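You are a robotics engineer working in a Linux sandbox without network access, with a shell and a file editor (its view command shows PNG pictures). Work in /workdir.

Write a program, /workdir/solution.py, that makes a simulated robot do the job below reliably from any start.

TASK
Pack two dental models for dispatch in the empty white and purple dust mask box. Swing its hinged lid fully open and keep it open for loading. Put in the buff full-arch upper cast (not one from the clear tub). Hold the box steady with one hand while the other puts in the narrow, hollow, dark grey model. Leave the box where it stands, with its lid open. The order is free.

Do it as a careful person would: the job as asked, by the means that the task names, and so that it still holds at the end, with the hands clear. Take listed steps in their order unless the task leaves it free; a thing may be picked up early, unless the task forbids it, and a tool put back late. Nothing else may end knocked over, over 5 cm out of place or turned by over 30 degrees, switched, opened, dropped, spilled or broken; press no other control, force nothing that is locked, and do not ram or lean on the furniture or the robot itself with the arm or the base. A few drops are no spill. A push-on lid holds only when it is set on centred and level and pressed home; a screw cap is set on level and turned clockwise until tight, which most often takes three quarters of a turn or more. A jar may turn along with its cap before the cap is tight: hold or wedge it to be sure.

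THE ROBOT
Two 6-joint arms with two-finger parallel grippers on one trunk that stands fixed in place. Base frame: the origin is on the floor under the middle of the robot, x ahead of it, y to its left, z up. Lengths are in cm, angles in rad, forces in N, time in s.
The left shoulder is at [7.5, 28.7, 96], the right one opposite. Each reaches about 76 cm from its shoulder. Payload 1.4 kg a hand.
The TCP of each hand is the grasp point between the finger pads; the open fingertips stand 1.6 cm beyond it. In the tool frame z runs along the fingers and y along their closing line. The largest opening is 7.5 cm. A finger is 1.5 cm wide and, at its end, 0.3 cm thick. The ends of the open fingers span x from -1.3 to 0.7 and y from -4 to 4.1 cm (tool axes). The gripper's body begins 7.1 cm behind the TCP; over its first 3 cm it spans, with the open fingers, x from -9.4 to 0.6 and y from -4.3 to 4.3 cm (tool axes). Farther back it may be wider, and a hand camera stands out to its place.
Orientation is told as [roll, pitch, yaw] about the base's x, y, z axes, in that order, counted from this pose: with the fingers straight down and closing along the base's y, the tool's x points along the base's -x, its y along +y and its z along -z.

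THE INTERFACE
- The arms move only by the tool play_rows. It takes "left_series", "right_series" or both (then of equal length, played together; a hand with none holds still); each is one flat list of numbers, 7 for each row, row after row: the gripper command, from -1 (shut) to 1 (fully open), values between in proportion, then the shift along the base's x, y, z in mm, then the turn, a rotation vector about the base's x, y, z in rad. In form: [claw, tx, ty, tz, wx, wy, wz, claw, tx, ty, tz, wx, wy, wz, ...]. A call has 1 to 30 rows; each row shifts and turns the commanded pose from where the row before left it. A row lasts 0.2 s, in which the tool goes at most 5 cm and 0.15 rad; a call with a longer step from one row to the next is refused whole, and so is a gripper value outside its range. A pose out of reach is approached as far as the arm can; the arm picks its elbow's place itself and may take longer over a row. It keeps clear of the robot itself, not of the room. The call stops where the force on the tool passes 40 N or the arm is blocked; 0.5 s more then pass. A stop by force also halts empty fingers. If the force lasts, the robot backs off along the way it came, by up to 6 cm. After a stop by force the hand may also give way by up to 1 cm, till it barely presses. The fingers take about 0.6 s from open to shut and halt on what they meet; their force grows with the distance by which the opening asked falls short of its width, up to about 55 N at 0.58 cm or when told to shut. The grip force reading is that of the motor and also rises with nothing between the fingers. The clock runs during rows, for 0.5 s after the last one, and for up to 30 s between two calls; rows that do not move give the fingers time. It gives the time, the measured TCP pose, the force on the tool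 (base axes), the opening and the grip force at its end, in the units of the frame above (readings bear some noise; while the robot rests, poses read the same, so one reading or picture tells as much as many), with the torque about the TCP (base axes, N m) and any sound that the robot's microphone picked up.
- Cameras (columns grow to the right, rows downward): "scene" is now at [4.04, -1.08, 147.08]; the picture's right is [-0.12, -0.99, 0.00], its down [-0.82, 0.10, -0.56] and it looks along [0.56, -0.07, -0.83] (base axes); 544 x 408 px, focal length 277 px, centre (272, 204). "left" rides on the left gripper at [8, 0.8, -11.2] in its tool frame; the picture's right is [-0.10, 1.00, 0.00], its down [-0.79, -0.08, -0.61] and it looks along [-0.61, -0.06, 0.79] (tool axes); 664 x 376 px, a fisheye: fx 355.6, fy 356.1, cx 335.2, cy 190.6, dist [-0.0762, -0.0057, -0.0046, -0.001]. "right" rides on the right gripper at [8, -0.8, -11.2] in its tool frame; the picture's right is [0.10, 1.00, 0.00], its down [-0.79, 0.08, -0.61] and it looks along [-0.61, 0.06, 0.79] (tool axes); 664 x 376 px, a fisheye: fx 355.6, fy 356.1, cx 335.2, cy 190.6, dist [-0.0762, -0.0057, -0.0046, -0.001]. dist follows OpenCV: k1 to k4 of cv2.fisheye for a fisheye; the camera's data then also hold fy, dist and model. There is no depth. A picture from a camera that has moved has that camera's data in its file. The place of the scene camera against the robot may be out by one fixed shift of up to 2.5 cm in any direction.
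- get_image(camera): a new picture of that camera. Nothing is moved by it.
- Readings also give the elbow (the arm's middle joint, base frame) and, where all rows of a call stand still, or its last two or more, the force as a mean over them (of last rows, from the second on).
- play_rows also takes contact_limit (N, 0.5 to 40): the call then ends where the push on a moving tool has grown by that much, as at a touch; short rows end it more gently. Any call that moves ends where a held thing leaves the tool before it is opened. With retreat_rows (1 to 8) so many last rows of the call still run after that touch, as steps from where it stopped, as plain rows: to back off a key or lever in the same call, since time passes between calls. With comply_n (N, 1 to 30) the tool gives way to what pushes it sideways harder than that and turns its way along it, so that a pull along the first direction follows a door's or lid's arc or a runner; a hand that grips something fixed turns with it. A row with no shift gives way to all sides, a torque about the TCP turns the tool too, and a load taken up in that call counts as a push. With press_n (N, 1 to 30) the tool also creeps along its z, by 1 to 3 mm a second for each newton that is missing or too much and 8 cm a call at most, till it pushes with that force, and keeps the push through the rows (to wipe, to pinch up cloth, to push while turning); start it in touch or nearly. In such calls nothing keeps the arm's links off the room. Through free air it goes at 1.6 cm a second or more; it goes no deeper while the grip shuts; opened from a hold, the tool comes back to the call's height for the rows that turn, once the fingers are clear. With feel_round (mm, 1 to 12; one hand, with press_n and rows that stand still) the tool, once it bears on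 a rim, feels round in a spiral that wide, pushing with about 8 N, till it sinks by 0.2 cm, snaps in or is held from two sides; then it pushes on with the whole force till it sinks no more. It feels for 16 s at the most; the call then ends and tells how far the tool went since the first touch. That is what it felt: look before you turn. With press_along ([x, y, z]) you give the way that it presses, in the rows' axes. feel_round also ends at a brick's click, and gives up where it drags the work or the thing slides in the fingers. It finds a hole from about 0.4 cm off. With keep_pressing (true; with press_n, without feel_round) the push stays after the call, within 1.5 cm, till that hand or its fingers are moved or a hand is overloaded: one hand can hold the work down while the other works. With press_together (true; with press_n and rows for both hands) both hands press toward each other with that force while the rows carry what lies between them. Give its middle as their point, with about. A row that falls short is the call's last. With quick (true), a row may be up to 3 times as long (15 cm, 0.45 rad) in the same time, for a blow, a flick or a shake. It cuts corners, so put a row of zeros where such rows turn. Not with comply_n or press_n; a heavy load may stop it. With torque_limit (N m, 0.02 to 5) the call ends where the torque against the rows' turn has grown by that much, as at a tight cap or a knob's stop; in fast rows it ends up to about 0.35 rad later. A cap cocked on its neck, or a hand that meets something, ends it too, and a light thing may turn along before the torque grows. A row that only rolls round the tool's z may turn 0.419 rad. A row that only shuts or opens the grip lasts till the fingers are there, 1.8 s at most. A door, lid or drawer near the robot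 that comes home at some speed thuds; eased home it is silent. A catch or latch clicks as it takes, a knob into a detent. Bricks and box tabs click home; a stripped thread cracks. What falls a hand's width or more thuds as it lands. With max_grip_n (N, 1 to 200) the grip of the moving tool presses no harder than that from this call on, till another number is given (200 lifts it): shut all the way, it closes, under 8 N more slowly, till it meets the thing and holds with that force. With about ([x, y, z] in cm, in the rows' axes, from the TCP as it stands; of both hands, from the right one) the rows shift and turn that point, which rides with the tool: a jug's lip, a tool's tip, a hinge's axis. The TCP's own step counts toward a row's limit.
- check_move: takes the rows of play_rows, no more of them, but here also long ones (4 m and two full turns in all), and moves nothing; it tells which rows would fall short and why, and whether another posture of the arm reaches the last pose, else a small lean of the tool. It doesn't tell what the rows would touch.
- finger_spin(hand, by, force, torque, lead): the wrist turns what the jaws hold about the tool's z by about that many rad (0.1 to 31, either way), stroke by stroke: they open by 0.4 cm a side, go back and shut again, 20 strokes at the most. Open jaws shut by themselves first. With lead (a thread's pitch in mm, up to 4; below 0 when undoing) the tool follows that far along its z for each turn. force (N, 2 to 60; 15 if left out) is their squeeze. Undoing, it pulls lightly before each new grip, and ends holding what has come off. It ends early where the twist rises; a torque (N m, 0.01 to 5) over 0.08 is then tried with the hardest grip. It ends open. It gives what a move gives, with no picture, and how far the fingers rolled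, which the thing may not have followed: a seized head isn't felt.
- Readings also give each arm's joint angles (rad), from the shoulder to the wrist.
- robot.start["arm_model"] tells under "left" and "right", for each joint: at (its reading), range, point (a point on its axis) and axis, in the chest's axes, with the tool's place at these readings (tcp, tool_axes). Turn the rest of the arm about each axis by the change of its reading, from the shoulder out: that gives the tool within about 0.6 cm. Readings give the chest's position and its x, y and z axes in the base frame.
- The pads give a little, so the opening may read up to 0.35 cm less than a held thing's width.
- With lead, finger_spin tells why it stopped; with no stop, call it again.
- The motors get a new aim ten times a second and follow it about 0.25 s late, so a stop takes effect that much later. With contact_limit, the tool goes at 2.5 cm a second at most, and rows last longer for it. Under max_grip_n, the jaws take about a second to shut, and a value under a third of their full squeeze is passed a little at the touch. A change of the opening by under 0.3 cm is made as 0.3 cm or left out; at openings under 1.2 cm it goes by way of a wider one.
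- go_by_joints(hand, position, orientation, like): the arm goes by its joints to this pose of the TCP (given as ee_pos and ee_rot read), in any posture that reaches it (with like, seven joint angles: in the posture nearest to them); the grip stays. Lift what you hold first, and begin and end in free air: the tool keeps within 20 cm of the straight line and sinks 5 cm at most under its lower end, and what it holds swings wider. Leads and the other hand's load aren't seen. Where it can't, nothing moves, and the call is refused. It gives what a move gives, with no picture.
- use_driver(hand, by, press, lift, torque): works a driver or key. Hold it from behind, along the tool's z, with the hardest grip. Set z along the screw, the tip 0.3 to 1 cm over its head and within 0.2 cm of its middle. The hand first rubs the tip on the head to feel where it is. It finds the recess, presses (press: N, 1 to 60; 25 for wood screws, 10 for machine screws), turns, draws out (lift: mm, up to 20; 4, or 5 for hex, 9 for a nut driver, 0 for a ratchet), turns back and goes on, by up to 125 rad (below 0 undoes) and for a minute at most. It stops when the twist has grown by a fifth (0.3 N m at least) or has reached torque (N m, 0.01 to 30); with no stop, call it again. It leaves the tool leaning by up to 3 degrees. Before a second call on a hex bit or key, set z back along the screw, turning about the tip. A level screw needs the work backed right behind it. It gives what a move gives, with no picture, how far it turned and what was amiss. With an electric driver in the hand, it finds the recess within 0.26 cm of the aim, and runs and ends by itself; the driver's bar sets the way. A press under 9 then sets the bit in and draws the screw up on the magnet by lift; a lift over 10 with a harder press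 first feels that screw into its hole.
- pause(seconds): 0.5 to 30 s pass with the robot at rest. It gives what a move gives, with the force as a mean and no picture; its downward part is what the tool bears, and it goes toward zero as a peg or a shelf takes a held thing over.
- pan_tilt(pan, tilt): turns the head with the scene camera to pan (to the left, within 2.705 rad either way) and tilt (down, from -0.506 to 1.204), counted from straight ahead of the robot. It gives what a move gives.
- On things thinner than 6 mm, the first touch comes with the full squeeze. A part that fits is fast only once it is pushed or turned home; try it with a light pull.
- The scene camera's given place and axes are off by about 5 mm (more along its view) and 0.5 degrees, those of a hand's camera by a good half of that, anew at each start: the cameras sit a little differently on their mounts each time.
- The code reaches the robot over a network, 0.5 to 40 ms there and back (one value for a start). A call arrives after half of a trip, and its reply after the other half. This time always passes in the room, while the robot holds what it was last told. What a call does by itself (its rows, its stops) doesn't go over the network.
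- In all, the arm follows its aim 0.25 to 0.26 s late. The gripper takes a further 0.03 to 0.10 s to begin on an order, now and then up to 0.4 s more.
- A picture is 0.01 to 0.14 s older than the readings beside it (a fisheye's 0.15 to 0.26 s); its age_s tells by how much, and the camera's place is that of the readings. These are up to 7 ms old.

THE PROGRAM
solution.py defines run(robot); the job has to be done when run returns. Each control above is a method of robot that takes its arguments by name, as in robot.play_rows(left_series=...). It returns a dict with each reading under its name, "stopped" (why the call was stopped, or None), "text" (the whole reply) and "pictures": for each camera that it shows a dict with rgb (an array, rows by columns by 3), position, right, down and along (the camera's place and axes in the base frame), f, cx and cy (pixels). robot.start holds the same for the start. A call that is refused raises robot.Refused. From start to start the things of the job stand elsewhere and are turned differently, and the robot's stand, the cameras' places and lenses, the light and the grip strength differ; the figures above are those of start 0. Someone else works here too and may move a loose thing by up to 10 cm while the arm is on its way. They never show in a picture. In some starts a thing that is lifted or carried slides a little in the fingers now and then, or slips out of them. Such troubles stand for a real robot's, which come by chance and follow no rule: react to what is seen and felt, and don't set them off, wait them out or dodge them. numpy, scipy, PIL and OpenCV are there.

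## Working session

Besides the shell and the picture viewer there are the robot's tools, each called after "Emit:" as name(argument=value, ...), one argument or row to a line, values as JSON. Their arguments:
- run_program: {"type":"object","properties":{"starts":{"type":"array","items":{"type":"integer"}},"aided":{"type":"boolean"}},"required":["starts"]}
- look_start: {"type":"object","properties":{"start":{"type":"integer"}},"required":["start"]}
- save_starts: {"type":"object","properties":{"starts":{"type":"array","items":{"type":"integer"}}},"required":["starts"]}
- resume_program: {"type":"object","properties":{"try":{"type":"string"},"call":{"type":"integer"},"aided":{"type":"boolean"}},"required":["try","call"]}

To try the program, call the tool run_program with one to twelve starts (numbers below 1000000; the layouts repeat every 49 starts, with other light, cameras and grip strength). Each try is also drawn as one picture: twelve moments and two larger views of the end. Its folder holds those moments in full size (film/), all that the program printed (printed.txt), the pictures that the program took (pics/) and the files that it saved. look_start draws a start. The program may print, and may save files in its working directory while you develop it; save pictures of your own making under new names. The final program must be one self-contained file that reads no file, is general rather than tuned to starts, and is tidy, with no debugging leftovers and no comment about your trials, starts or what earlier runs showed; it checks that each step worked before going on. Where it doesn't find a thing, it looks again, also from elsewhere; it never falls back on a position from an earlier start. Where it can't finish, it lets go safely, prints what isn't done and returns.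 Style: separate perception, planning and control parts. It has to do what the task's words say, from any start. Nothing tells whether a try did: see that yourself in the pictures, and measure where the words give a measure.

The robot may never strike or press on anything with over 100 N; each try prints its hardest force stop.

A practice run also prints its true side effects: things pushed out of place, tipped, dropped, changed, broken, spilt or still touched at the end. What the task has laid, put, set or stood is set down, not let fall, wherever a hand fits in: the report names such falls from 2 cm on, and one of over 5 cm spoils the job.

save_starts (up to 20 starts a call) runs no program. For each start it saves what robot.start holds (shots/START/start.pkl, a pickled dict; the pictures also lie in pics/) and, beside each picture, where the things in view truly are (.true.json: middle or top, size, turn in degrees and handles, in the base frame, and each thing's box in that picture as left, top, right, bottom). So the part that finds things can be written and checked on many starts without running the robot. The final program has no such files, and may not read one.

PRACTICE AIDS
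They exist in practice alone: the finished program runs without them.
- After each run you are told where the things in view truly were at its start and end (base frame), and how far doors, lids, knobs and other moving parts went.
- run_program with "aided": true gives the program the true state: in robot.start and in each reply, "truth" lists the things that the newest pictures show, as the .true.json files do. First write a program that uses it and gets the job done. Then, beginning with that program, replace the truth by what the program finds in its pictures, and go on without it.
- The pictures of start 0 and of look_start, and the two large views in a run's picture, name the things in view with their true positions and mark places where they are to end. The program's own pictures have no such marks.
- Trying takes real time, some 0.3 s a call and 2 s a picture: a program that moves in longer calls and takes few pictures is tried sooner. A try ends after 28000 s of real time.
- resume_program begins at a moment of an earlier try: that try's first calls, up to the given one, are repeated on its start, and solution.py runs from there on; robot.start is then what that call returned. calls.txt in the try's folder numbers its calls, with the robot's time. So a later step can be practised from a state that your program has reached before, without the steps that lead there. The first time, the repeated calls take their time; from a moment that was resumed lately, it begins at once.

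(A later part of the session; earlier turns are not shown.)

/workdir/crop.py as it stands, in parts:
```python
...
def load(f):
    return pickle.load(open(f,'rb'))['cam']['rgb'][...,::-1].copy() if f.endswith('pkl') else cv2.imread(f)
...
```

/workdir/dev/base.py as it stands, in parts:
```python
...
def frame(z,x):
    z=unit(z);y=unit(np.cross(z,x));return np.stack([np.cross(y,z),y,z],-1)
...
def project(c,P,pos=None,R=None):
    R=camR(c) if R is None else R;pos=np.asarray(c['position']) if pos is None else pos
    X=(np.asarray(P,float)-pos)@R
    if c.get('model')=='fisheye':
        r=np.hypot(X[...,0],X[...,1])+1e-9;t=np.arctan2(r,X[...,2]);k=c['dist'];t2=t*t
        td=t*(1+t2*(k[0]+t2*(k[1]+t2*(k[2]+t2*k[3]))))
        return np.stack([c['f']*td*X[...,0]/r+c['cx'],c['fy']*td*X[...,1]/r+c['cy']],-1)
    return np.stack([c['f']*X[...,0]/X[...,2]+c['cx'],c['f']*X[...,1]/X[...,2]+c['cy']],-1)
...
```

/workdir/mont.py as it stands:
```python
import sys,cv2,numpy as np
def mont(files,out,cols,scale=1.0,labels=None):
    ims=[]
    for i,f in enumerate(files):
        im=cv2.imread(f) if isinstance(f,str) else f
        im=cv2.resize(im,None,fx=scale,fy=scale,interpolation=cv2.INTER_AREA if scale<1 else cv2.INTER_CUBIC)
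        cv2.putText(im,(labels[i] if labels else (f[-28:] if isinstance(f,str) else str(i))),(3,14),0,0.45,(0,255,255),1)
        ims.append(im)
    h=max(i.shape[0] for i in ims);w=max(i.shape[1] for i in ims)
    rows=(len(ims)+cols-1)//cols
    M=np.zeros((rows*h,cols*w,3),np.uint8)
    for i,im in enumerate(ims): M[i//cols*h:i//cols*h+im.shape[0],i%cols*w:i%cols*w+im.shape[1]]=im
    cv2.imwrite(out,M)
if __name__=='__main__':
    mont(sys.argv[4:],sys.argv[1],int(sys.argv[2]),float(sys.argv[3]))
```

View /workdir/v/m.png

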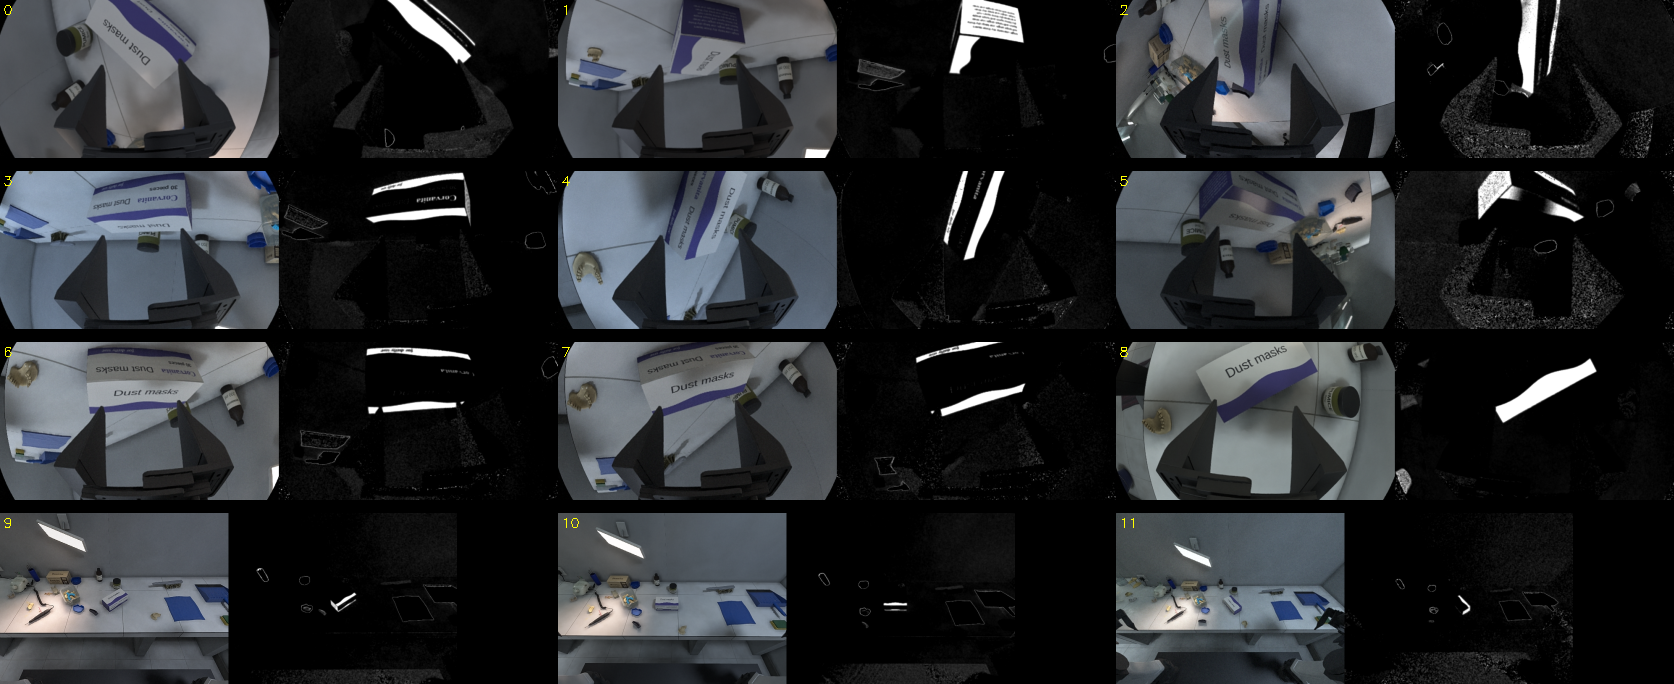

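```bash
cd /workdir; mkdir -p src; cat > src/a_geom.py <<'E'
"""Pack two dental models into the dust mask box.

The lid lies flush on the box, so one hand backs the box while a finger of the other drags the
lid's edge up; a fingertip then swings the lid to its stop. The cast is set down inside, and the
dark model follows while the other hand pinches the box by its wall.

Parts: geometry, perception, planning, control, and the job that joins them.
Lengths are in cm and angles in rad. A pose is a pair (position, rotation matrix).
"""
from dataclasses import dataclass, replace
from functools import lru_cache

import cv2
import numpy as np
from scipy import ndimage
from scipy.spatial import ConvexHull
from scipy.spatial.transform import Rotation

# =====================================================================================
# Geometry: the arms, the hand and the things of the job
# =====================================================================================

SIDES = ("left", "right")
OTHER = {"left": "right", "right": "left"}
JOINT_SIGN = {"left": -1.0, "right": 1.0}
SHOULDER = {"left": np.array([6.0, 30.0, 96.0]), "right": np.array([6.0, -30.0, 96.0])}
SHOULDER_OFFSET, UPPER_ARM, FOREARM, WRIST_LINK, FOREARM_BEND = 2.0, 26.4, 25.225, 7.4, 1.811
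WRIST_IN_TOOL = np.array([-4.4, 0.0, -16.63])
JOINT_LOW = np.array([-2.583, -1.536, 0.035, -1.536, 0.035, -2.059])
JOINT_HIGH = np.array([3.019, 2.059, 3.054, 1.536, 3.107, 2.059])
FINGERS_DOWN = np.diag([-1.0, 1.0, -1.0])
FULL_GAP = 7.5
TIP = np.array([-0.4, 0.0, 1.65])
LENS = np.array([8.0, 0.0, -11.2])
LENS_AXIS = np.array([-0.61, 0.0, 0.79])
UP = np.array([0.0, 0.0, 1.0])

# Sections through one finger: tool z, least and greatest tool x, thickness.
FINGER = np.array([[1.65, -1.1, 0.3, 0.35], [0.0, -2.6, 0.4, 0.7], [-2.0, -4.4, 0.55, 1.15],
                   [-4.0, -6.7, 0.7, 2.0], [-5.5, -9.6, 0.8, 2.7], [-7.2, -9.8, 0.9, 2.8]])

BENCH_Z = 74.0
HALF_LENGTH, HALF_WIDTH, RIM, CARD = 9.25, 4.6, 6.8, 0.13
LID_DEPTH = 2 * HALF_WIDTH
LID_STOP = np.radians(110)


def unit(v):
    v = np.asarray(v, float)
    return v / np.maximum(np.linalg.norm(v, axis=-1, keepdims=True), 1e-9)


def rotation(vector):
    """Matrices for rotation vectors of any leading shape."""
    vector = np.asarray(vector, float)
    return Rotation.from_rotvec(vector.reshape(-1, 3)).as_matrix().reshape(vector.shape + (3,))


def rotation_vector(matrix):
    return Rotation.from_matrix(matrix).as_rotvec()


def about(axis, angle):
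    """Matrices that turn by the given angles about coordinate axis 0, 1 or 2."""
    angle = np.asarray(angle, float)
    matrix = np.zeros(angle.shape + (3, 3))
    i, j = (axis + 1) % 3, (axis + 2) % 3
    matrix[..., axis, axis] = 1
    matrix[..., i, i] = matrix[..., j, j] = np.cos(angle)
    matrix[..., j, i] = np.sin(angle)
    matrix[..., i, j] = -np.sin(angle)
    return matrix


def turned(matrix, vector):
    return (matrix @ np.asarray(vector, float)[..., None])[..., 0]


def transposed(matrix):
    return np.swapaxes(matrix, -1, -2)


def compose(outer, inner):
    return outer[0] + turned(outer[1], inner[0]), outer[1] @ inner[1]


def inverse(pose):
    back = transposed(pose[1])
    return -turned(back, pose[0]), back


def carried(pose, points):
    """Points given in the frame of a pose (or of many poses), seen from outside it."""
    return points @ transposed(pose[1]).astype(points.dtype) + pose[0][..., None, :].astype(points.dtype)


def wrapped(angle):
    return (angle + np.pi) % (2 * np.pi) - np.pi


def tool_axes(heading, lean, sway, roll):
    """Tool axes that lean outward along a heading, sway to its side and roll about the fingers."""
    return about(2, heading) @ about(1, -np.asarray(lean)) @ about(0, sway) @ FINGERS_DOWN @ about(2, roll)


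def joints_for(side, pose):
    """Joint angles for tool poses, and how many cm the arm could still stretch."""
    position, axes = pose
    sign = JOINT_SIGN[side]
    wrist = position + axes @ WRIST_IN_TOOL - SHOULDER[side]
    heading = np.arctan2(wrist[..., 1], wrist[..., 0])
    cos, sin = np.cos(heading)[..., None], np.sin(heading)[..., None]
    outward = axes[..., 0, :] * cos + axes[..., 1, :] * sin
    across = axes[..., 1, :] * cos - axes[..., 0, :] * sin
    pitch = np.arctan2(axes[..., 2, 2], outward[..., 2])
    out = np.hypot(wrist[..., 0], wrist[..., 1]) - SHOULDER_OFFSET - WRIST_LINK * np.cos(pitch)
    up = wrist[..., 2] - WRIST_LINK * np.sin(pitch)
    span, slope = np.hypot(out, up), np.arctan2(up, out)
    excess = UPPER_ARM ** 2 - FOREARM ** 2
    at_shoulder = np.arccos(np.clip((span ** 2 + excess) / (2 * UPPER_ARM * span), -1, 1))
    at_wrist = np.arccos(np.clip((span ** 2 - excess) / (2 * FOREARM * span), -1, 1))
    lift = np.pi / 2 - slope - at_shoulder
    elbow = FOREARM_BEND - lift - slope + at_wrist
    joints = np.stack([sign * heading, lift, elbow, np.pi / 2 - lift - elbow - pitch,
                       np.pi / 2 - sign * np.arcsin(np.clip(across[..., 2], -1, 1)),
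                       sign * np.arctan2(across[..., 0], across[..., 1])], -1)
    return joints, UPPER_ARM + FOREARM - span


def arm_chain(side, joints):
    """The tool pose at these joint angles, and the points and directions along the arm."""
    q = np.moveaxis(np.asarray(joints, float), -1, 0)
    sign = JOINT_SIGN[side]
    plane = about(2, sign * q[0])
    outward, across = plane[..., 0], plane[..., 1]

    def rising(angle):
        return outward * np.cos(angle)[..., None] + UP * np.sin(angle)[..., None]

    pitch = np.pi / 2 - q[1] - q[2] - q[3]
    elbow = SHOULDER[side] + SHOULDER_OFFSET * outward + UPPER_ARM * rising(np.pi / 2 - q[1])
    knuckle = elbow + FOREARM * rising(FOREARM_BEND - q[1] - q[2])
    wrist = knuckle + WRIST_LINK * rising(pitch)
    axes = tool_axes(sign * q[0], pitch + np.pi / 2, -sign * (q[4] - np.pi / 2), sign * q[5])
    links = dict(elbow=elbow, knuckle=knuckle, wrist=wrist, across=across, back=rising(pitch + np.pi / 2))
    return (wrist - axes @ WRIST_IN_TOOL, axes), links


def pose_at(side, joints):
    return arm_chain(side, joints)[0]


ARM_RADII = np.array([4.0, 4.0, 4.2, 4.2, 4.0, 4.0, 3.8, 3.8])


def arm_balls(side, joints):
    """Centres of the balls (of ARM_RADII) that cover the wrist motors and the forearm."""
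    link = arm_chain(side, joints)[1]
    wrist, knuckle, elbow = link["wrist"], link["knuckle"], link["elbow"]
    return np.stack([wrist + 4 * link["back"], wrist + 7.5 * link["back"],
                     knuckle + 3.5 * link["across"], knuckle - 3.5 * link["across"],
                     (wrist + knuckle) / 2 + 2 * link["back"]]
                    + [knuckle + share * (elbow - knuckle) for share in (0.25, 0.5, 0.75)], -2)


def finger_section(z):
    return [np.interp(-z, -FINGER[:, 0], FINGER[:, k]) for k in (1, 2, 3)]


def outline(low, high, z, spacing):
    """Points round a rectangle in a plane of constant z, corners included."""
    xs, ys = (np.linspace(a, b, int(np.ceil((b - a) / spacing)) + 1) for a, b in zip(low, high))
    return [(x, y, z) for x in xs for y in ys if x in xs[[0, -1]] or y in ys[[0, -1]]]


@lru_cache(maxsize=None)
def hand_balls(gap, spacing=0.8):
    """Points on the hand's surface and balls round its bulky parts: centres (tool frame), radii."""
    points = []
    for z in np.linspace(FINGER[0, 0], FINGER[-1, 0], int(9 / spacing) + 1):
        low, high, thick = finger_section(z)
        step = spacing * (1.0 if z > -3 else 1.4)
        if gap < 0.5:
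            points += outline((low, -thick - gap / 2), (high, thick + gap / 2), z, step)
        else:
            finger = outline((low, gap / 2), (high, gap / 2 + thick), z, step)
            points += finger + [(x, -y, z) for x, y, z in finger]
    for z in (-7.2, -9.4):
        points += outline((-9.5, -4.4), (0.7, 4.4), z, 1.6 * spacing)
    balls = [(*point, 0.0) for point in points]
    balls += [(x, 0, -8.6, 1.5) for x in (-7.5, -4.4, -1.3)] + [(-8, 0, -10.5, 2.2)]
    balls += [(-4.4, 0, z, 3.3) for z in (-11, -13.5, -16, -18.5)]
    balls += [(x, 0.6 * x / 8 * sign, -13, 0.6) for x in np.arange(-1, 7, 1.2) for sign in (-1, 1)]
    balls += [(8.3, y, -12.5, 1.9) for y in (-0.8, 0.8)]
    balls = np.array(balls, np.float32)
    return balls[:, :3], balls[:, 3]


@dataclass(frozen=True)
class Box:
    """The box on the bench. Its frame: x along it, y from the lid's free edge to the hinge, z up."""
    x: float
    y: float
    yaw: float
    lid: float = 0.0

    @property
    def pose(self):
        return np.array([self.x, self.y, BENCH_Z]), about(2, self.yaw)

    @property
    def middle(self):
        return np.array([self.x, self.y, BENCH_Z + RIM / 2])


def lid_pose(angle):
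    """The lid in the box's frame. Its own y runs from -LID_DEPTH to the hinge, its z out of its top."""
    angle = np.asarray(angle, float)
    return np.broadcast_to([0.0, HALF_WIDTH, RIM], angle.shape + (3,)), about(0, -angle)

E
cat > src/b_see.py <<'E'

# =====================================================================================
# Perception
# =====================================================================================

@dataclass(frozen=True)
class Offset:
    """How a tool truly lies against its reading: a shift of the TCP and a turn about it."""
    shift: np.ndarray
    turn: np.ndarray

    def true(self, read):
        return read[0] + self.shift, rotation(self.turn) @ read[1]

    def read(self, true):
        return true[0] - self.shift, rotation(-self.turn) @ true[1]


NO_OFFSET = Offset(np.zeros(3), np.zeros(3))


class View:
    """One picture with its camera. A hand's camera also knows the tool's pose as read and its gap."""

    def __init__(self, picture, tool=None, gap=FULL_GAP):
        self.pose = (np.asarray(picture["position"], float),
                     np.stack([unit(picture[k]) for k in ("right", "down", "along")], 1))
        self.focal = np.array([picture["f"], picture.get("fy", picture["f"])], float)
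        self.bend = np.asarray(picture["dist"], float) if picture.get("model") == "fisheye" else None
        self.centre = np.array([picture["cx"], picture["cy"]], float) - 0.5
        self.tool, self.gap = tool, gap
        self.rgb = np.asarray(picture["rgb"])
        self.shape = self.rgb.shape[:2]
        self.own = self._own_hand() if tool is not None else np.zeros(self.shape, bool)
        self._measure_colours()

    def _measure_colours(self):
        """Lightness, redness and blueness as logarithms against the bright, plain surroundings."""
        smooth = cv2.GaussianBlur(self.rgb.astype(np.float32), (0, 0), 0.7 if self.bend is None else 1.0)
        logs = np.log(smooth + 6)
        value = smooth.mean(2)
        plain = ~self.own & (value > np.percentile(value[~self.own], 45)) & (value < 240)
        if not plain.any():
            plain = ~self.own
        red, blue, light = logs[..., 0] - logs[..., 1], logs[..., 2] - logs[..., 1], np.log(value + 6)
        self.red, self.blue, self.light = (c - np.median(c[plain]) for c in (red, blue, light))
        self.purple = np.clip(np.minimum(self.blue, 3 * (self.red + 0.12)) / 0.45, 0, 1)
        self.dark = ndimage.binary_opening((self.light < -0.85) & (self.blue < 0.22), iterations=1)

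    def _own_hand(self):
        """The pixels that the camera's own hand covers, and those outside the lens's circle."""
        mask = np.zeros(self.shape, np.uint8)
        pieces = [np.array(outline((-9.5, -4.4), (0.9, 4.4), -7.0, 1) + outline((-9.5, -4.4), (0.9, 4.4), -10, 1))]
        for sign in (-1, 1):
            rings = [np.array(outline((low, self.gap / 2), (high, self.gap / 2 + thick), z, 1)) * [1, sign, 1]
                     for z, low, high, thick in FINGER]
            pieces += [np.vstack(pair) for pair in zip(rings, rings[1:])]
        for piece in pieces:
            pixels = self.pixels(carried(self.tool, piece))
            cv2.fillConvexPoly(mask, cv2.convexHull(np.round(pixels).astype(np.int32)), 1)
        rows, columns = np.indices(self.shape)
        rim = np.hypot(columns - self.centre[0], rows - self.centre[1]) > 0.9 * self.focal[0]
        return (cv2.dilate(mask, np.ones((11, 11), np.uint8)) > 0) | rim

    def camera(self, offset=NO_OFFSET):
        """The camera's pose once the offset of what carries it is allowed for."""
        if self.tool is None:
            return offset.true(self.pose)
        return compose(offset.true(self.tool), compose(inverse(self.tool), self.pose))

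    def pixels(self, points, camera=None):
        position, axes = camera or self.pose
        local = (points - position) @ axes
        if self.bend is None:
            flat = local[..., :2] / np.maximum(local[..., 2:], 1e-3)
        else:
            radius = np.hypot(local[..., 0], local[..., 1]) + 1e-9
            angle = np.arctan2(radius, local[..., 2])
            flat = local[..., :2] * (angle * self._stretch(np.minimum(angle, 1.2)) / radius)[..., None]
        return flat * self.focal + self.centre

    def rays(self, pixels, camera=None):
        flat = (np.asarray(pixels, float) - self.centre) / self.focal
        if self.bend is None:
            local = unit(np.concatenate([flat, np.ones_like(flat[..., :1])], -1))
        else:
            angle = bent = np.linalg.norm(flat, axis=-1, keepdims=True) + 1e-9
            for _ in range(6):
                angle = bent / self._stretch(np.minimum(angle, 1.2))
            local = np.concatenate([flat / bent * np.sin(angle), np.cos(angle)], -1)
        return local @ (camera or self.pose)[1].T

    def _stretch(self, angle):
        square = angle * angle
        k = self.bend
        return 1 + square * (k[0] + square * (k[1] + square * (k[2] + square * k[3])))

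    def on_level(self, pixels, height, camera=None):
        """Where the rays through these pixels meet a level plane."""
        position = (camera or self.pose)[0]
        rays = self.rays(pixels, camera)
        return position + rays * ((height - position[2]) / np.minimum(rays[..., 2], -0.02))[..., None]

    def sample(self, image, pixels, outside=0.0):
        """An image's values at pixel positions of any leading shape."""
        flat = np.clip(pixels.reshape(-1, 2), -9, 9999).astype(np.float32)
        count = len(flat)
        flat = np.concatenate([flat, np.zeros((512 - count % 512, 2), np.float32)]).reshape(-1, 512, 2)
        values = cv2.remap(np.asarray(image, np.float32), flat, None, cv2.INTER_LINEAR,
                           borderMode=cv2.BORDER_CONSTANT, borderValue=(outside,) * 4)
        return values.reshape((-1,) + image.shape[2:])[:count].reshape(pixels.shape[:-1] + image.shape[2:])


# ---------------------------------------------------------------- the box

def wall_wave(x):
    """Height of the purple wave along the foot of the long walls."""
    return 1.72 - 0.34 * np.sin(1.5 * np.pi * (x / HALF_LENGTH + 1))


def lid_wave(x):
    """Depth of the purple wave along the lid's free edge."""
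    return 2.8 - 0.47 * np.sin(1.5 * np.pi * (x / HALF_LENGTH + 1))


def box_surface(origin, rays, lid):
    """For rays in the box's frame: how far off they meet it, on which face (0: none), and if on purple."""
    reach = np.full(rays.shape[:-1], np.inf)
    face = np.zeros(rays.shape[:-1], int)
    purple = np.zeros(rays.shape[:-1], bool)
    to_lid = inverse(lid_pose(lid))
    body = (origin, rays, (-HALF_LENGTH, -HALF_WIDTH, 0), (HALF_LENGTH, HALF_WIDTH, RIM))
    cover = (to_lid[0] + to_lid[1] @ origin, rays @ to_lid[1].T, (-HALF_LENGTH, -LID_DEPTH, 0), (HALF_LENGTH, 0, CARD))
    number = 0
    for is_lid, (start, along, low, high) in enumerate((body, cover)):
        for axis in range(3):
            for upper in (0, 1):
                number += 1
                if not is_lid and axis == 2 and upper:
                    continue
                step = along[..., axis]
                distance = ((high if upper else low)[axis] - start[axis]) / np.where(np.abs(step) < 1e-9, 1e-9, step)
                point = start + along * distance[..., None]
                hit = (distance > 0) & (distance < reach)
                for other in {0, 1, 2} - {axis}:
                    hit &= (point[..., other] >= low[other]) & (point[..., other] <= high[other])
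                outer = (step < 0) == bool(upper)
                if is_lid:
                    inked = (axis == 2 and bool(upper)) & (point[..., 1] + LID_DEPTH < lid_wave(point[..., 0]))
                else:
                    inked = (axis == 0) | ((axis == 1) & (point[..., 2] < wall_wave(point[..., 0])))
                reach[hit], face[hit], purple[hit] = distance[hit], number, (inked & outer)[hit]
    return reach, face, purple


@lru_cache(maxsize=None)
def box_edges(spacing):
    """Points along the box's edges and printed lines, a point further along each, and which lie on the lid."""
    lines = []

    def add(function, length, on_lid=False):
        count = max(2, int(length / spacing))
        for share in (np.arange(count) + 0.5) / count:
            lines.append((*function(2 * share - 1), *function(2 * share - 0.998), on_lid))

    for sign in (-1, 1):
        for z in (0, RIM):
            add(lambda t: (t * HALF_LENGTH, sign * HALF_WIDTH, z), 2 * HALF_LENGTH)
            add(lambda t: (sign * HALF_LENGTH, t * HALF_WIDTH, z), 2 * HALF_WIDTH)
        for end in (-1, 1):
            add(lambda t: (end * HALF_LENGTH, sign * HALF_WIDTH, RIM * (t + 1) / 2), RIM)
        add(lambda t: (t * HALF_LENGTH, sign * HALF_WIDTH, wall_wave(t * HALF_LENGTH)), 2 * HALF_LENGTH)
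        add(lambda t: (sign * HALF_LENGTH, HALF_WIDTH * (t - 1), CARD), LID_DEPTH, True)
        add(lambda t: (t * HALF_LENGTH, HALF_WIDTH * (sign - 1), CARD), 2 * HALF_LENGTH, True)
    add(lambda t: (t * HALF_LENGTH, lid_wave(t * HALF_LENGTH) - LID_DEPTH, CARD), 2 * HALF_LENGTH, True)
    lines = np.array(lines, float)
    return lines[:, :3], lines[:, 3:6], lines[:, 6] > 0


@dataclass(frozen=True)
class Sighting:
    """The box as one camera saw it, that camera's offset, and how well the picture bore it out."""
    box: Box
    offset: Offset
    support: float = 0.0
    share: float = 0.0
    doubt: float = np.inf

    def read(self, pose_in_box):
        """The reading at which the tool has this pose in the box's frame."""
        return self.offset.read(compose(self.box.pose, pose_in_box))

    def in_box(self, read):
        return compose(inverse(self.box.pose), self.offset.true(read))


class BoxFitter:
    """Lays the box's edges onto a picture. The state is x, y, yaw, lid, offset shift, offset turn."""

    def __init__(self, view, hidden=None):
        self.view = view
        self.edges = box_edges(0.45 if view.tool is not None else 0.6)
        blocked = view.own | ndimage.binary_dilation(view.dark, iterations=2 if view.tool is None else 4)
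        if hidden is not None:
            blocked = blocked | hidden
        self.layers = np.dstack([view.light, 1.5 * view.red, 1.5 * view.blue, view.purple])
        self.free = (~blocked).astype(np.float32)

    @staticmethod
    def _split(state):
        return Box(*state[:4]), Offset(state[4:7], state[7:])

    def _locate(self, state):
        """The edge points in the box's frame, the camera in that frame, and the points' pixels."""
        box, offset = self._split(state)
        camera = compose(inverse(box.pose), self.view.camera(offset))
        points, ahead, on_lid = self.edges
        both = np.stack([points, ahead])
        both[:, on_lid] = carried(lid_pose(box.lid), both[:, on_lid])
        return both[0], camera, self.view.pixels(both, camera)

    def _profiles(self, state, span):
        """For each edge point in sight: how its pixel moves with the state, and the contrast across it."""
        view = self.view
        points, camera, (pixels, ahead) = self._locate(state)
        tangent = unit(ahead - pixels)
        normal = np.stack([-tangent[:, 1], tangent[:, 0]], 1)
        aside = 1.0 if view.tool is None else 1.8
        probes = np.stack([pixels, pixels - aside * normal, pixels + aside * normal])
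        reach, face, purple = box_surface(camera[0], view.rays(probes, camera), state[3])
        distance = np.linalg.norm(points - camera[0], axis=1)
        ink = purple[2].astype(float) - purple[1]
        seen = (reach[0] > distance - 0.35) & ((face[1] != face[2]) | (ink != 0))
        seen &= view.sample(self.free, pixels) > (0.5 if span < 8 else -1)
        seen &= (np.abs(pixels - view.centre) < view.centre + span / 2).all(1)
        moves = np.stack([((self._locate(state + 1e-3 * step)[2][0] - pixels) * normal).sum(1) * 1e3
                          for step in np.eye(len(state))], 1)[seen]
        across = np.arange(-span - 1, span + 2)
        along = np.array([-1.0, 0, 1]) * (1 if view.tool is None else 2.5)
        grid = (pixels[seen, None, None] + across[:, None, None] * normal[seen, None, None]
                + along[:, None] * tangent[seen, None, None])
        colours = view.sample(self.layers, grid).mean(2)
        free = view.sample(self.free, grid).min(2) > 0.99
        free = free[:, 2:] & free[:, :-2]
        change = colours[:, 2:] - colours[:, :-2]
        plain = np.linalg.norm(change[..., :3], axis=-1)
        inked = np.maximum(change[..., 3] * ink[seen, None], 0)
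        plain, inked = plain ** 2 / (plain ** 2 + 0.07 ** 2), inked / (inked + 0.12)
        is_ink = (ink[seen] != 0)[:, None]
        response = np.where(is_ink, 0.35 * plain + 1.25 * inked, 0.8 * plain * (np.abs(change[..., 3]) < 0.15))
        steep = np.where(is_ink, np.abs(change[..., 3]), 0) + np.linalg.norm(change[..., :3], axis=-1)
        return moves, response * free, steep * free, free, is_ink[:, 0]

    def _search(self, state, prior, spread, span, scale, rng):
        """A wide search over small motions of all the edges at once."""
        moves, response, _, free, _ = self._profiles(state, span)
        if len(moves) < 10:
            return [state]
        response = np.where(free, response, 0.2)
        rows = np.arange(len(moves))
        steps = rng.normal(size=(3000, len(state))) * spread * scale
        steps[0] = 0
        for blur in (span / 7, span / 11, span / 18, span / 30):
            table = ndimage.maximum_filter1d(response, 1 + 2 * int(blur / 2), axis=1)
            table = np.pad(ndimage.gaussian_filter1d(table, max(blur / 2, 0.7), axis=1), ((0, 0), (1, 1)), constant_values=0.1)
            for _ in range(2):
                columns = np.clip(np.round(steps @ moves.T).astype(int) + span + 1, 0, 2 * span + 2)
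                score = table[rows, columns].sum(1) - 0.8 * (((state + steps - prior) / spread) ** 2).sum(1)
                best = steps[np.argsort(-score)[:60]]
                picks = rng.integers(0, len(best), (3, 700))
                steps = np.vstack([best, best[picks[0]] + 0.55 * (best[picks[1]] - best[picks[2]])])
        return [state + best[0]]

    def _polish(self, state, prior, spread, span):
        """One weighted least-squares step onto the nearest strong edges."""
        moves, response, steep, free, is_ink = self._profiles(state, span)
        information = np.diag(spread ** -2.0)
        if len(moves) < 10:
            return state, information, 0.0, 0.0
        across = np.arange(-span, span + 1)
        rows = np.arange(len(moves))
        peak = np.argmax(response * np.sqrt(steep) * np.exp(-(across / span) ** 2), 1).clip(1, 2 * span - 1)
        before, at, after = (steep[rows, peak + k] for k in (-1, 0, 1))
        shift = across[peak] + np.clip((after - before) / np.maximum(2 * (2 * at - before - after), 1e-6), -0.5, 0.5)
        strength = response[rows, peak] * (free[rows, peak - 1] & free[rows, peak + 1])
        step = np.zeros(len(state))
        for width in (span, span / 2, span / 3, span / 3):
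            weight = 0.15 * strength ** 2 / (1 + ((shift - moves @ step) / width) ** 2) ** 2
            total = information + moves.T @ (moves * weight[:, None])
            step = np.linalg.solve(total, moves.T @ (weight * shift) + information @ (prior - state))
        agreeing = strength * (np.abs(shift - moves @ step) < 1.3)
        return state + step, total, agreeing.sum(), agreeing.sum() / np.where(is_ink, 1.3, 0.7).sum()

    def fit(self, box, offset, spread, tries=2):
        """The best sighting near a guess; spread holds the guess's doubt for each part of the state."""
        prior = np.concatenate([[box.x, box.y, box.yaw, box.lid], offset.shift, offset.turn])
        spread = np.asarray(spread, float)
        rng = np.random.default_rng(0)
        spans = (56, 24, 10) if self.view.tool is not None else (10,)
        best = None
        for attempt in range(tries + 1):
            state = prior.copy()
            for stage, span in enumerate(spans if attempt else spans[-1:]):
                scale = 1.2 * span / spans[0]
                state = self._search(state, prior, spread, span, scale, rng)[0]
            for span in (5, 4, 3, 3):
                state, information, support, share = self._polish(state, prior, spread, span)
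            merit = support * share - (((state - prior) / spread) ** 2).sum()
            if best is None or merit > best[0]:
                best = merit, state, information, support, share
        _, state, information, support, share = best
        return Sighting(*self._split(state), support, share, self._doubt(state, information))

    def _doubt(self, state, information):
        """The largest standard deviation of the fingertips' place against the box."""
        if self.view.tool is None:
            return float(np.sqrt(np.linalg.inv(information)[[0, 1], [0, 1]].max()))

        def tip(values):
            return carried(Sighting(*self._split(values)).in_box(self.view.tool), TIP[None])[0]

        slope = np.stack([(tip(state + 1e-3 * step) - tip(state)) * 1e3 for step in np.eye(len(state))], 1)
        return float(np.sqrt(np.linalg.eigvalsh(slope @ np.linalg.solve(information, slope.T))[-1]))


def spread_of(place, yaw, lid, shift=1e-3, turn=1e-4):
    return np.array([place, place, yaw, lid] + [shift] * 3 + [turn] * 3)


def ink_match(view, box, offset, span):
    """Slide the box's purple print over the picture: how well it matches at best, and the box there."""
    camera = view.camera(offset)
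    middle = np.round(view.pixels(box.middle + 2 * UP, camera)).astype(int)
    half = int(16 * view.focal[0] / np.linalg.norm(box.middle - camera[0]))
    steps = np.arange(-half, half + 1)
    grid = np.stack(np.meshgrid(steps, steps), -1) + middle
    local = compose(inverse(box.pose), camera)
    _, face, purple = box_surface(local[0], view.rays(grid, local), box.lid)
    ink = cv2.GaussianBlur(purple.astype(np.float32), (0, 0), 1.2)
    near = cv2.dilate((face > 0).astype(np.float32), np.ones((13, 13), np.uint8))
    steps = np.arange(-half - span, half + span + 1)
    seen = view.sample(cv2.GaussianBlur(view.purple, (0, 0), 0.9), np.stack(np.meshgrid(steps, steps), -1) + middle)
    match = 2 * cv2.matchTemplate(seen, ink, cv2.TM_CCORR)
    match /= cv2.matchTemplate(seen ** 2, near, cv2.TM_CCORR) + (ink ** 2).sum() + 5
    _, score, _, corner = cv2.minMaxLoc(match)
    height = box.middle[2] + 2
    shift = view.on_level(middle + np.array(corner) - span, height, camera) - view.on_level(middle, height, camera)
    return score, replace(box, x=box.x + shift[0], y=box.y + shift[1])


def search_box(view, offset, lids, yaws=np.arange(0, 2 * np.pi, np.pi / 18)):
    """Look for the box all over a picture of the head camera, with its lid near one of the given angles."""
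    camera = view.camera(offset)
    mass = cv2.GaussianBlur(ndimage.minimum_filter(view.purple * (view.light > -1.9), 2) ** 2, (0, 0), 7)
    rows, columns = np.indices(view.shape)
    spots = view.on_level(np.stack([columns, rows], -1), BENCH_Z + RIM / 2, camera)
    mass[np.hypot(spots[..., 0] - 55, spots[..., 1]) > 45] = 0
    x, y, _ = spots[np.unravel_index(np.argmax(mass), mass.shape)]
    guesses = [ink_match(view, Box(x, y, yaw, lid), offset, 36) for yaw in yaws for lid in lids]
    guesses = sorted(guesses, key=lambda guess: -guess[0])[:6]
    fitter = BoxFitter(view)
    found = []
    for _, guess in guesses:
        guess = ink_match(view, guess, offset, 6)[1]
        sighting = fitter.fit(guess, offset, spread_of(0.8, 0.1, 0.25 if len(lids) > 1 else 0.02), tries=1)
        found.append((ink_match(view, sighting.box, offset, 1)[0] + sighting.share, sighting))
    merit, sighting = max(found, key=lambda pair: pair[0])
    return sighting if merit > 0.9 else None

E
cat > lib.py <<'E'
import glob,pickle,json,time,sys
for f in sorted(glob.glob('/workdir/src/[a-c]*.py')): exec(compile(open(f).read(),f,'exec'))
from mont import mont
np.set_printoptions(precision=2,suppress=True,linewidth=200)
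def readpose(r,h): return np.array(r[h+'_ee_pos'],float),Rotation.from_euler('xyz',r[h+'_ee_rot']).as_matrix()@FINGERS_DOWN
def loadsnap(f):
    S=pickle.load(open(f,'rb'));h=S['name']
    v=View(S['cam']) if h=='scene' else View(S['cam'],readpose(S['read'],h),S['read'][h+'_finger_gap'])
    b=S['truth'].get('dust mask box');l=S['truth'].get('dust mask box lid')
    return S,v,(Box(*b['centre'][:2],np.radians(b['yaw']),np.radians(l['now'])) if b and l else None)
def drawbox(v,s,im=None,col=(0,255,0),gain=1.3):
    if im is None:
        im=np.clip(v.rgb[...,::-1]*gain,0,255).astype(np.uint8)
        cs,_=cv2.findContours(v.own.astype(np.uint8),cv2.RETR_LIST,cv2.CHAIN_APPROX_NONE);cv2.drawContours(im,cs,-1,(255,255,0),1)
    f=BoxFitter(v);st=np.concatenate([[s.box.x,s.box.y,s.box.yaw,s.box.lid],s.offset.shift,s.offset.turn])
    P,cam,(px,_)=f._locate(st);r=box_surface(cam[0],unit(P-cam[0]),s.box.lid)[0]
    for p in px[r>np.linalg.norm(P-cam[0],axis=1)-.35]: cv2.circle(im,tuple(int(x) for x in np.round(p)),0 if v.tool is None else 1,col,-1)
    return im
def layout(s):
    T={}
    for f in glob.glob(f'/workdir/shots/{s}/pics/*.true.json'):
        for t in json.load(open(f))['things']: T[t['name']]=t
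    b=T['dust mask box'];return Box(*b['centre'][:2],np.radians(b['yaw'])),T
E
cat > t_fit.py <<'E'
from lib import *
out=[];ims=[]
for s in (28,5,14):
    S,v,b=loadsnap(f'runs/011_start{s}/snap01_scene.pkl');t=time.time();r=search_box(v,NO_OFFSET,[0.]);print(s,b,r.box,r.share,time.time()-t)
    for f in sorted(glob.glob(f'runs/011_start{s}/snap*_box.pkl')):
        S,v,b=loadsnap(f);t=time.time()
        r=BoxFitter(v).fit(b,NO_OFFSET,spread_of(.01,.001,.002,.9,.06))
        print(f[-22:],r.offset.shift,np.degrees(r.offset.turn),'%.0f %.2f %.2f'%(r.support,r.share,r.doubt),'%.1f'%(time.time()-t)) if r.share<.6 or r.doubt>.15 else 0
        out.append((s,S['name'],v.tool,r.offset.shift,r.offset.turn,r.share,r.doubt,f));ims.append(drawbox(v,r))
pickle.dump(out,open('fits.pkl','wb'));print(time.time()-t)
o=np.argsort([x[5] for x in out]);mont([ims[i] for i in list(o[:4])+[o[20],o[40]]],'v/m.png',3,.8)
E
python3 t_fit.py
```

```text
28 Box(x=61.0, y=4.0, yaw=np.float64(-1.5707963267948966), lid=np.float64(-0.0)) Box(x=np.float64(61.4298110794475), y=np.float64(4.336782433742805), yaw=np.float64(4.716693987935491), lid=np.float64(0.001551123557795537)) 0.9975550125968521 0.6706066131591797
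28/snap02_left_box.pkl [-0.7  -0.15  0.6 ] [ 1.26 -2.42  0.77] 314 0.78 0.23 0.3
28/snap04_left_box.pkl [-0.82 -0.13  0.31] [ 0.73 -2.41  0.81] 288 0.81 0.28 0.3
28/snap05_left_box.pkl [-0.15 -0.57 -0.16] [-0.17 -2.51 -0.32] 252 0.67 0.22 0.3
28/snap06_left_box.pkl [-0.51 -0.59  0.55] [ 1.9  -0.68  0.24] 281 0.81 0.25 0.3
28/snap07_left_box.pkl [-0.79 -0.54  0.39] [ 1.15 -2.39  0.61] 315 0.78 0.21 0.2
28/snap09_left_box.pkl [ 0.15 -0.14  0.15] [ 0.83 -1.83  0.32] 200 0.73 0.37 0.2
28/snap10_left_box.pkl [-0.41 -0.18 -0.62] [-0.63 -2.67  0.37] 190 0.61 0.40 0.3
28/snap11_left_box.pkl [ 0.04 -0.52  0.06] [ 0.63 -2.19  0.77] 236 0.68 0.24 0.3
8/snap22_right_box.pkl [-0.12 -0.04 -0.14] [ 1.81 -0.63  1.28] 224 0.68 0.33 0.2
8/snap25_right_box.pkl [-0.29  0.03 -0.16] [-0.31 -2.18 -0.72] 183 0.58 0.38 0.3
8/snap26_right_box.pkl [-0.19  0.08 -0.12] [-0.04 -2.84 -1.02] 186 0.65 0.37 0.2
8/snap28_right_box.pkl [-0.35  0.17  0.24] [-1.27 -1.69  0.11] 175 0.69 0.39 0.3
8/snap29_right_box.pkl [-0.18 -0.2   0.04] [ 0.15 -0.58  0.13] 214 0.76 0.28 0.2
8/snap31_right_box.pkl [-0.05  0.08  0.06] [-0.48 -2.12 -0.85] 221 0.64 0.30 0.3
5 Box(x=59.4, y=-3.4, yaw=np.float64(0.6108652381980153), lid=np.float64(-0.0)) Box(x=np.float64(58.980663203416064), y=np.float64(-2.3066336176239464), yaw=np.float64(0.6132444160302349), lid=np.float64(0.0011412984098425644)) 0.8938049283109348 0.6210284233093262
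t5/snap02_left_box.pkl [-0.23  0.08 -0.12] [-0.83 -1.16  1.56] 217 0.80 0.23 0.2
t5/snap05_left_box.pkl [ 0.03 -0.27  0.04] [ 0.17 -0.15  1.2 ] 339 0.88 0.20 0.3
t5/snap06_left_box.pkl [-0.25 -0.17 -0.05] [-0.46 -0.57  1.22] 277 0.91 0.18 0.2
t5/snap09_left_box.pkl [-0.12  0.   -0.31] [-1.94 -1.23  1.03] 254 0.89 0.30 0.2
5/snap24_right_box.pkl [ 0.12  0.24 -1.27] [-5.22  1.5   0.75] 233 0.72 0.20 0.3
5/snap28_right_box.pkl [ 0.09  0.59 -1.17] [-5.92  0.13  1.03] 176 0.97 0.28 0.2
14 Box(x=65.9, y=0.5, yaw=np.float64(-0.8901179185171081), lid=np.float64(-0.0)) Box(x=np.float64(66.12883483350465), y=np.float64(-0.6087633202498198), yaw=np.float64(5.402692890370059), lid=np.float64(-0.0017473015908539323)) 1.0270633445674937 0.704552173614502
14/snap02_left_box.pkl [ 0.2   0.16 -0.45] [1.38 0.24 2.11] 220 0.75 0.26 0.2
14/snap04_left_box.pkl [-0.3  -0.24 -0.44] [ 1.25 -1.89  1.69] 287 0.74 0.15 0.3
14/snap05_left_box.pkl [ 0.01 -0.32 -0.3 ] [ 1.99 -0.33  2.92] 233 0.64 0.22 0.3
14/snap06_left_box.pkl [ 0.2  -0.16 -0.33] [1.47 0.1  2.36] 229 0.71 0.29 0.3
14/snap11_left_box.pkl [-0.47  0.37  0.01] [0.88 0.21 1.54] 276 0.69 0.29 0.3
4/snap22_right_box.pkl [-0.23 -0.55 -0.36] [-2.99 -0.04  1.3 ] 285 0.85 0.38 0.2
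4/snap23_right_box.pkl [ 0.34 -0.47 -0.93] [-3.01  1.59  1.79] 215 0.67 0.31 0.3
4/snap24_right_box.pkl [-0.09 -0.25 -1.02] [-1.78 -0.21  1.54] 203 0.61 0.24 0.3
4/snap26_right_box.pkl [-0.35 -0.4  -0.67] [-1.57 -0.64  1.48] 225 0.74 0.25 0.3
4/snap27_right_box.pkl [ 0.21 -0.25 -0.82] [-2.92  1.36  1.74] 258 0.73 0.18 0.3
4/snap29_right_box.pkl [-0.05 -0.74 -0.54] [-2.64  0.51  1.45] 274 0.85 0.36 0.2
4/snap30_right_box.pkl [ 0.07 -0.4  -0.83] [-1.62 -0.09  1.86] 234 0.68 0.27 0.3
4/snap31_right_box.pkl [-0.   -0.84 -0.64] [-2.13  1.66  2.51] 339 0.81 0.15 0.3
0.28138017654418945
```

View /workdir/v/m.png

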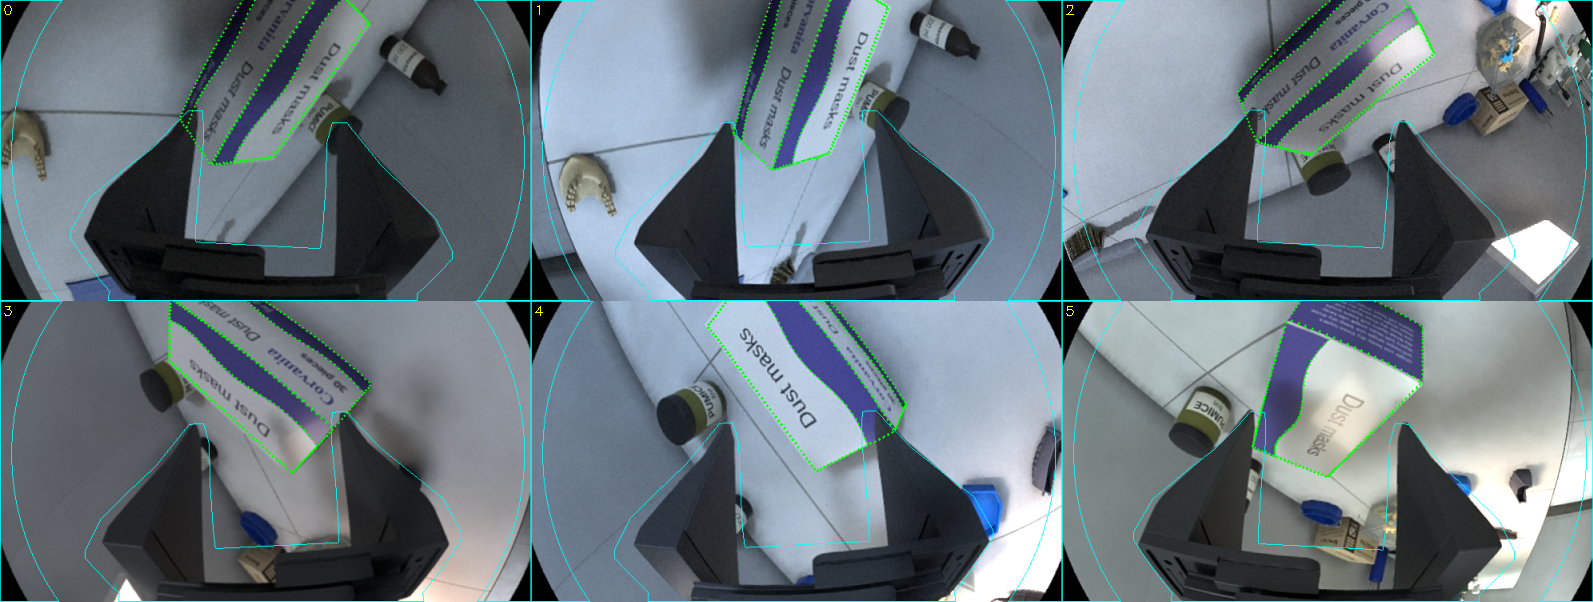

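```bash
cd /workdir; cat > t_fing.py <<'E'
from lib import *
k=40;y,z=np.meshgrid(np.arange(-8*k,8*k)/k,np.arange(3*k,-8*k,-1)/k)
Q=np.stack([0.3-0.055*(z-1.65),y,z],-1)
acc={};F=[]
for s in range(40):
    d=pickle.load(open(f'shots/{s}/start.pkl','rb'))
    for h in SIDES:
        v=View(d['pictures'][h],readpose(d,h));L=v.sample(v.light,v.pixels(carried(v.tool,Q.reshape(-1,3))).reshape(Q.shape[:2]+(2,)))
        if s<2: print(h,compose(inverse(v.tool),v.pose)[0],v.focal,v.centre)
        acc.setdefault(h,[]).append(L)
ims=[]
for h in SIDES:
    m=np.mean(np.array(acc[h])<-.8,0);im=cv2.cvtColor((255-m*255).astype(np.uint8),cv2.COLOR_GRAY2BGR)
    cs,_=cv2.findContours((m>.5).astype(np.uint8),cv2.RETR_LIST,cv2.CHAIN_APPROX_NONE);cv2.drawContours(im,cs,-1,(0,0,255),1)
    for a in range(-8,8):
        for b in range(-8,4): cv2.circle(im,((a+8)*k,(3-b)*k),3 if a==0 or b==0 else 1,(0,160,0),-1)
    ims.append(im)
    for zz in(1.6,1.4,1,.5,0,-1,-2,-3,-4):
        r=m[int((3-zz)*k)]>.5;e=np.flatnonzero(np.diff(r.astype(int)))/k-8;print(h,zz,e)
mont(ims,'v/m.png',2)
E
python3 t_fing.py
```

```text
left [  8.09   0.91 -11.27] [355.6 356.1] [334.7 190.1]
right [  8.02  -0.77 -11.19] [355.6 356.1] [334.7 190.1]
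left [  8.1    0.86 -11.3 ] [355.6 356.1] [334.7 190.1]
right [  8.01  -0.81 -11.17] [355.6 356.1] [334.7 190.1]
left 1.6 [-4.28 -3.83  3.97  4.12]
left 1.4 [-4.3  -3.72  3.9   4.22]
left 1 [-4.33 -3.58  3.8   4.3 ]
left 0.5 [-4.38 -3.42  3.68  4.35]
left 0 [-4.42 -3.28  3.57  4.45]
left -1 [-4.6  -3.03  3.43  4.6 ]
left -2 [-4.9  -2.75  3.28  4.95]
left -3 [-5.25 -2.6   3.12  5.32]
left -4 [-5.6  -2.42  3.    5.65]
right 1.6 [-4.1  -4.03 -3.92 -3.9   3.85  4.35]
right 1.4 [-4.17 -3.83  3.78  4.4 ]
right 1 [-4.25 -3.72  3.6   4.45]
right 0.5 [-4.33 -3.6   3.4   4.5 ]
right 0 [-4.4  -3.5   3.25  4.57]
right -1 [-4.55 -3.35  3.05  4.8 ]
right -2 [-4.9 -3.2  2.8  5.1]
right -3 [-5.28 -3.08  2.57  5.43]
right -4 [-5.65 -2.95  2.4   5.7 ]
```

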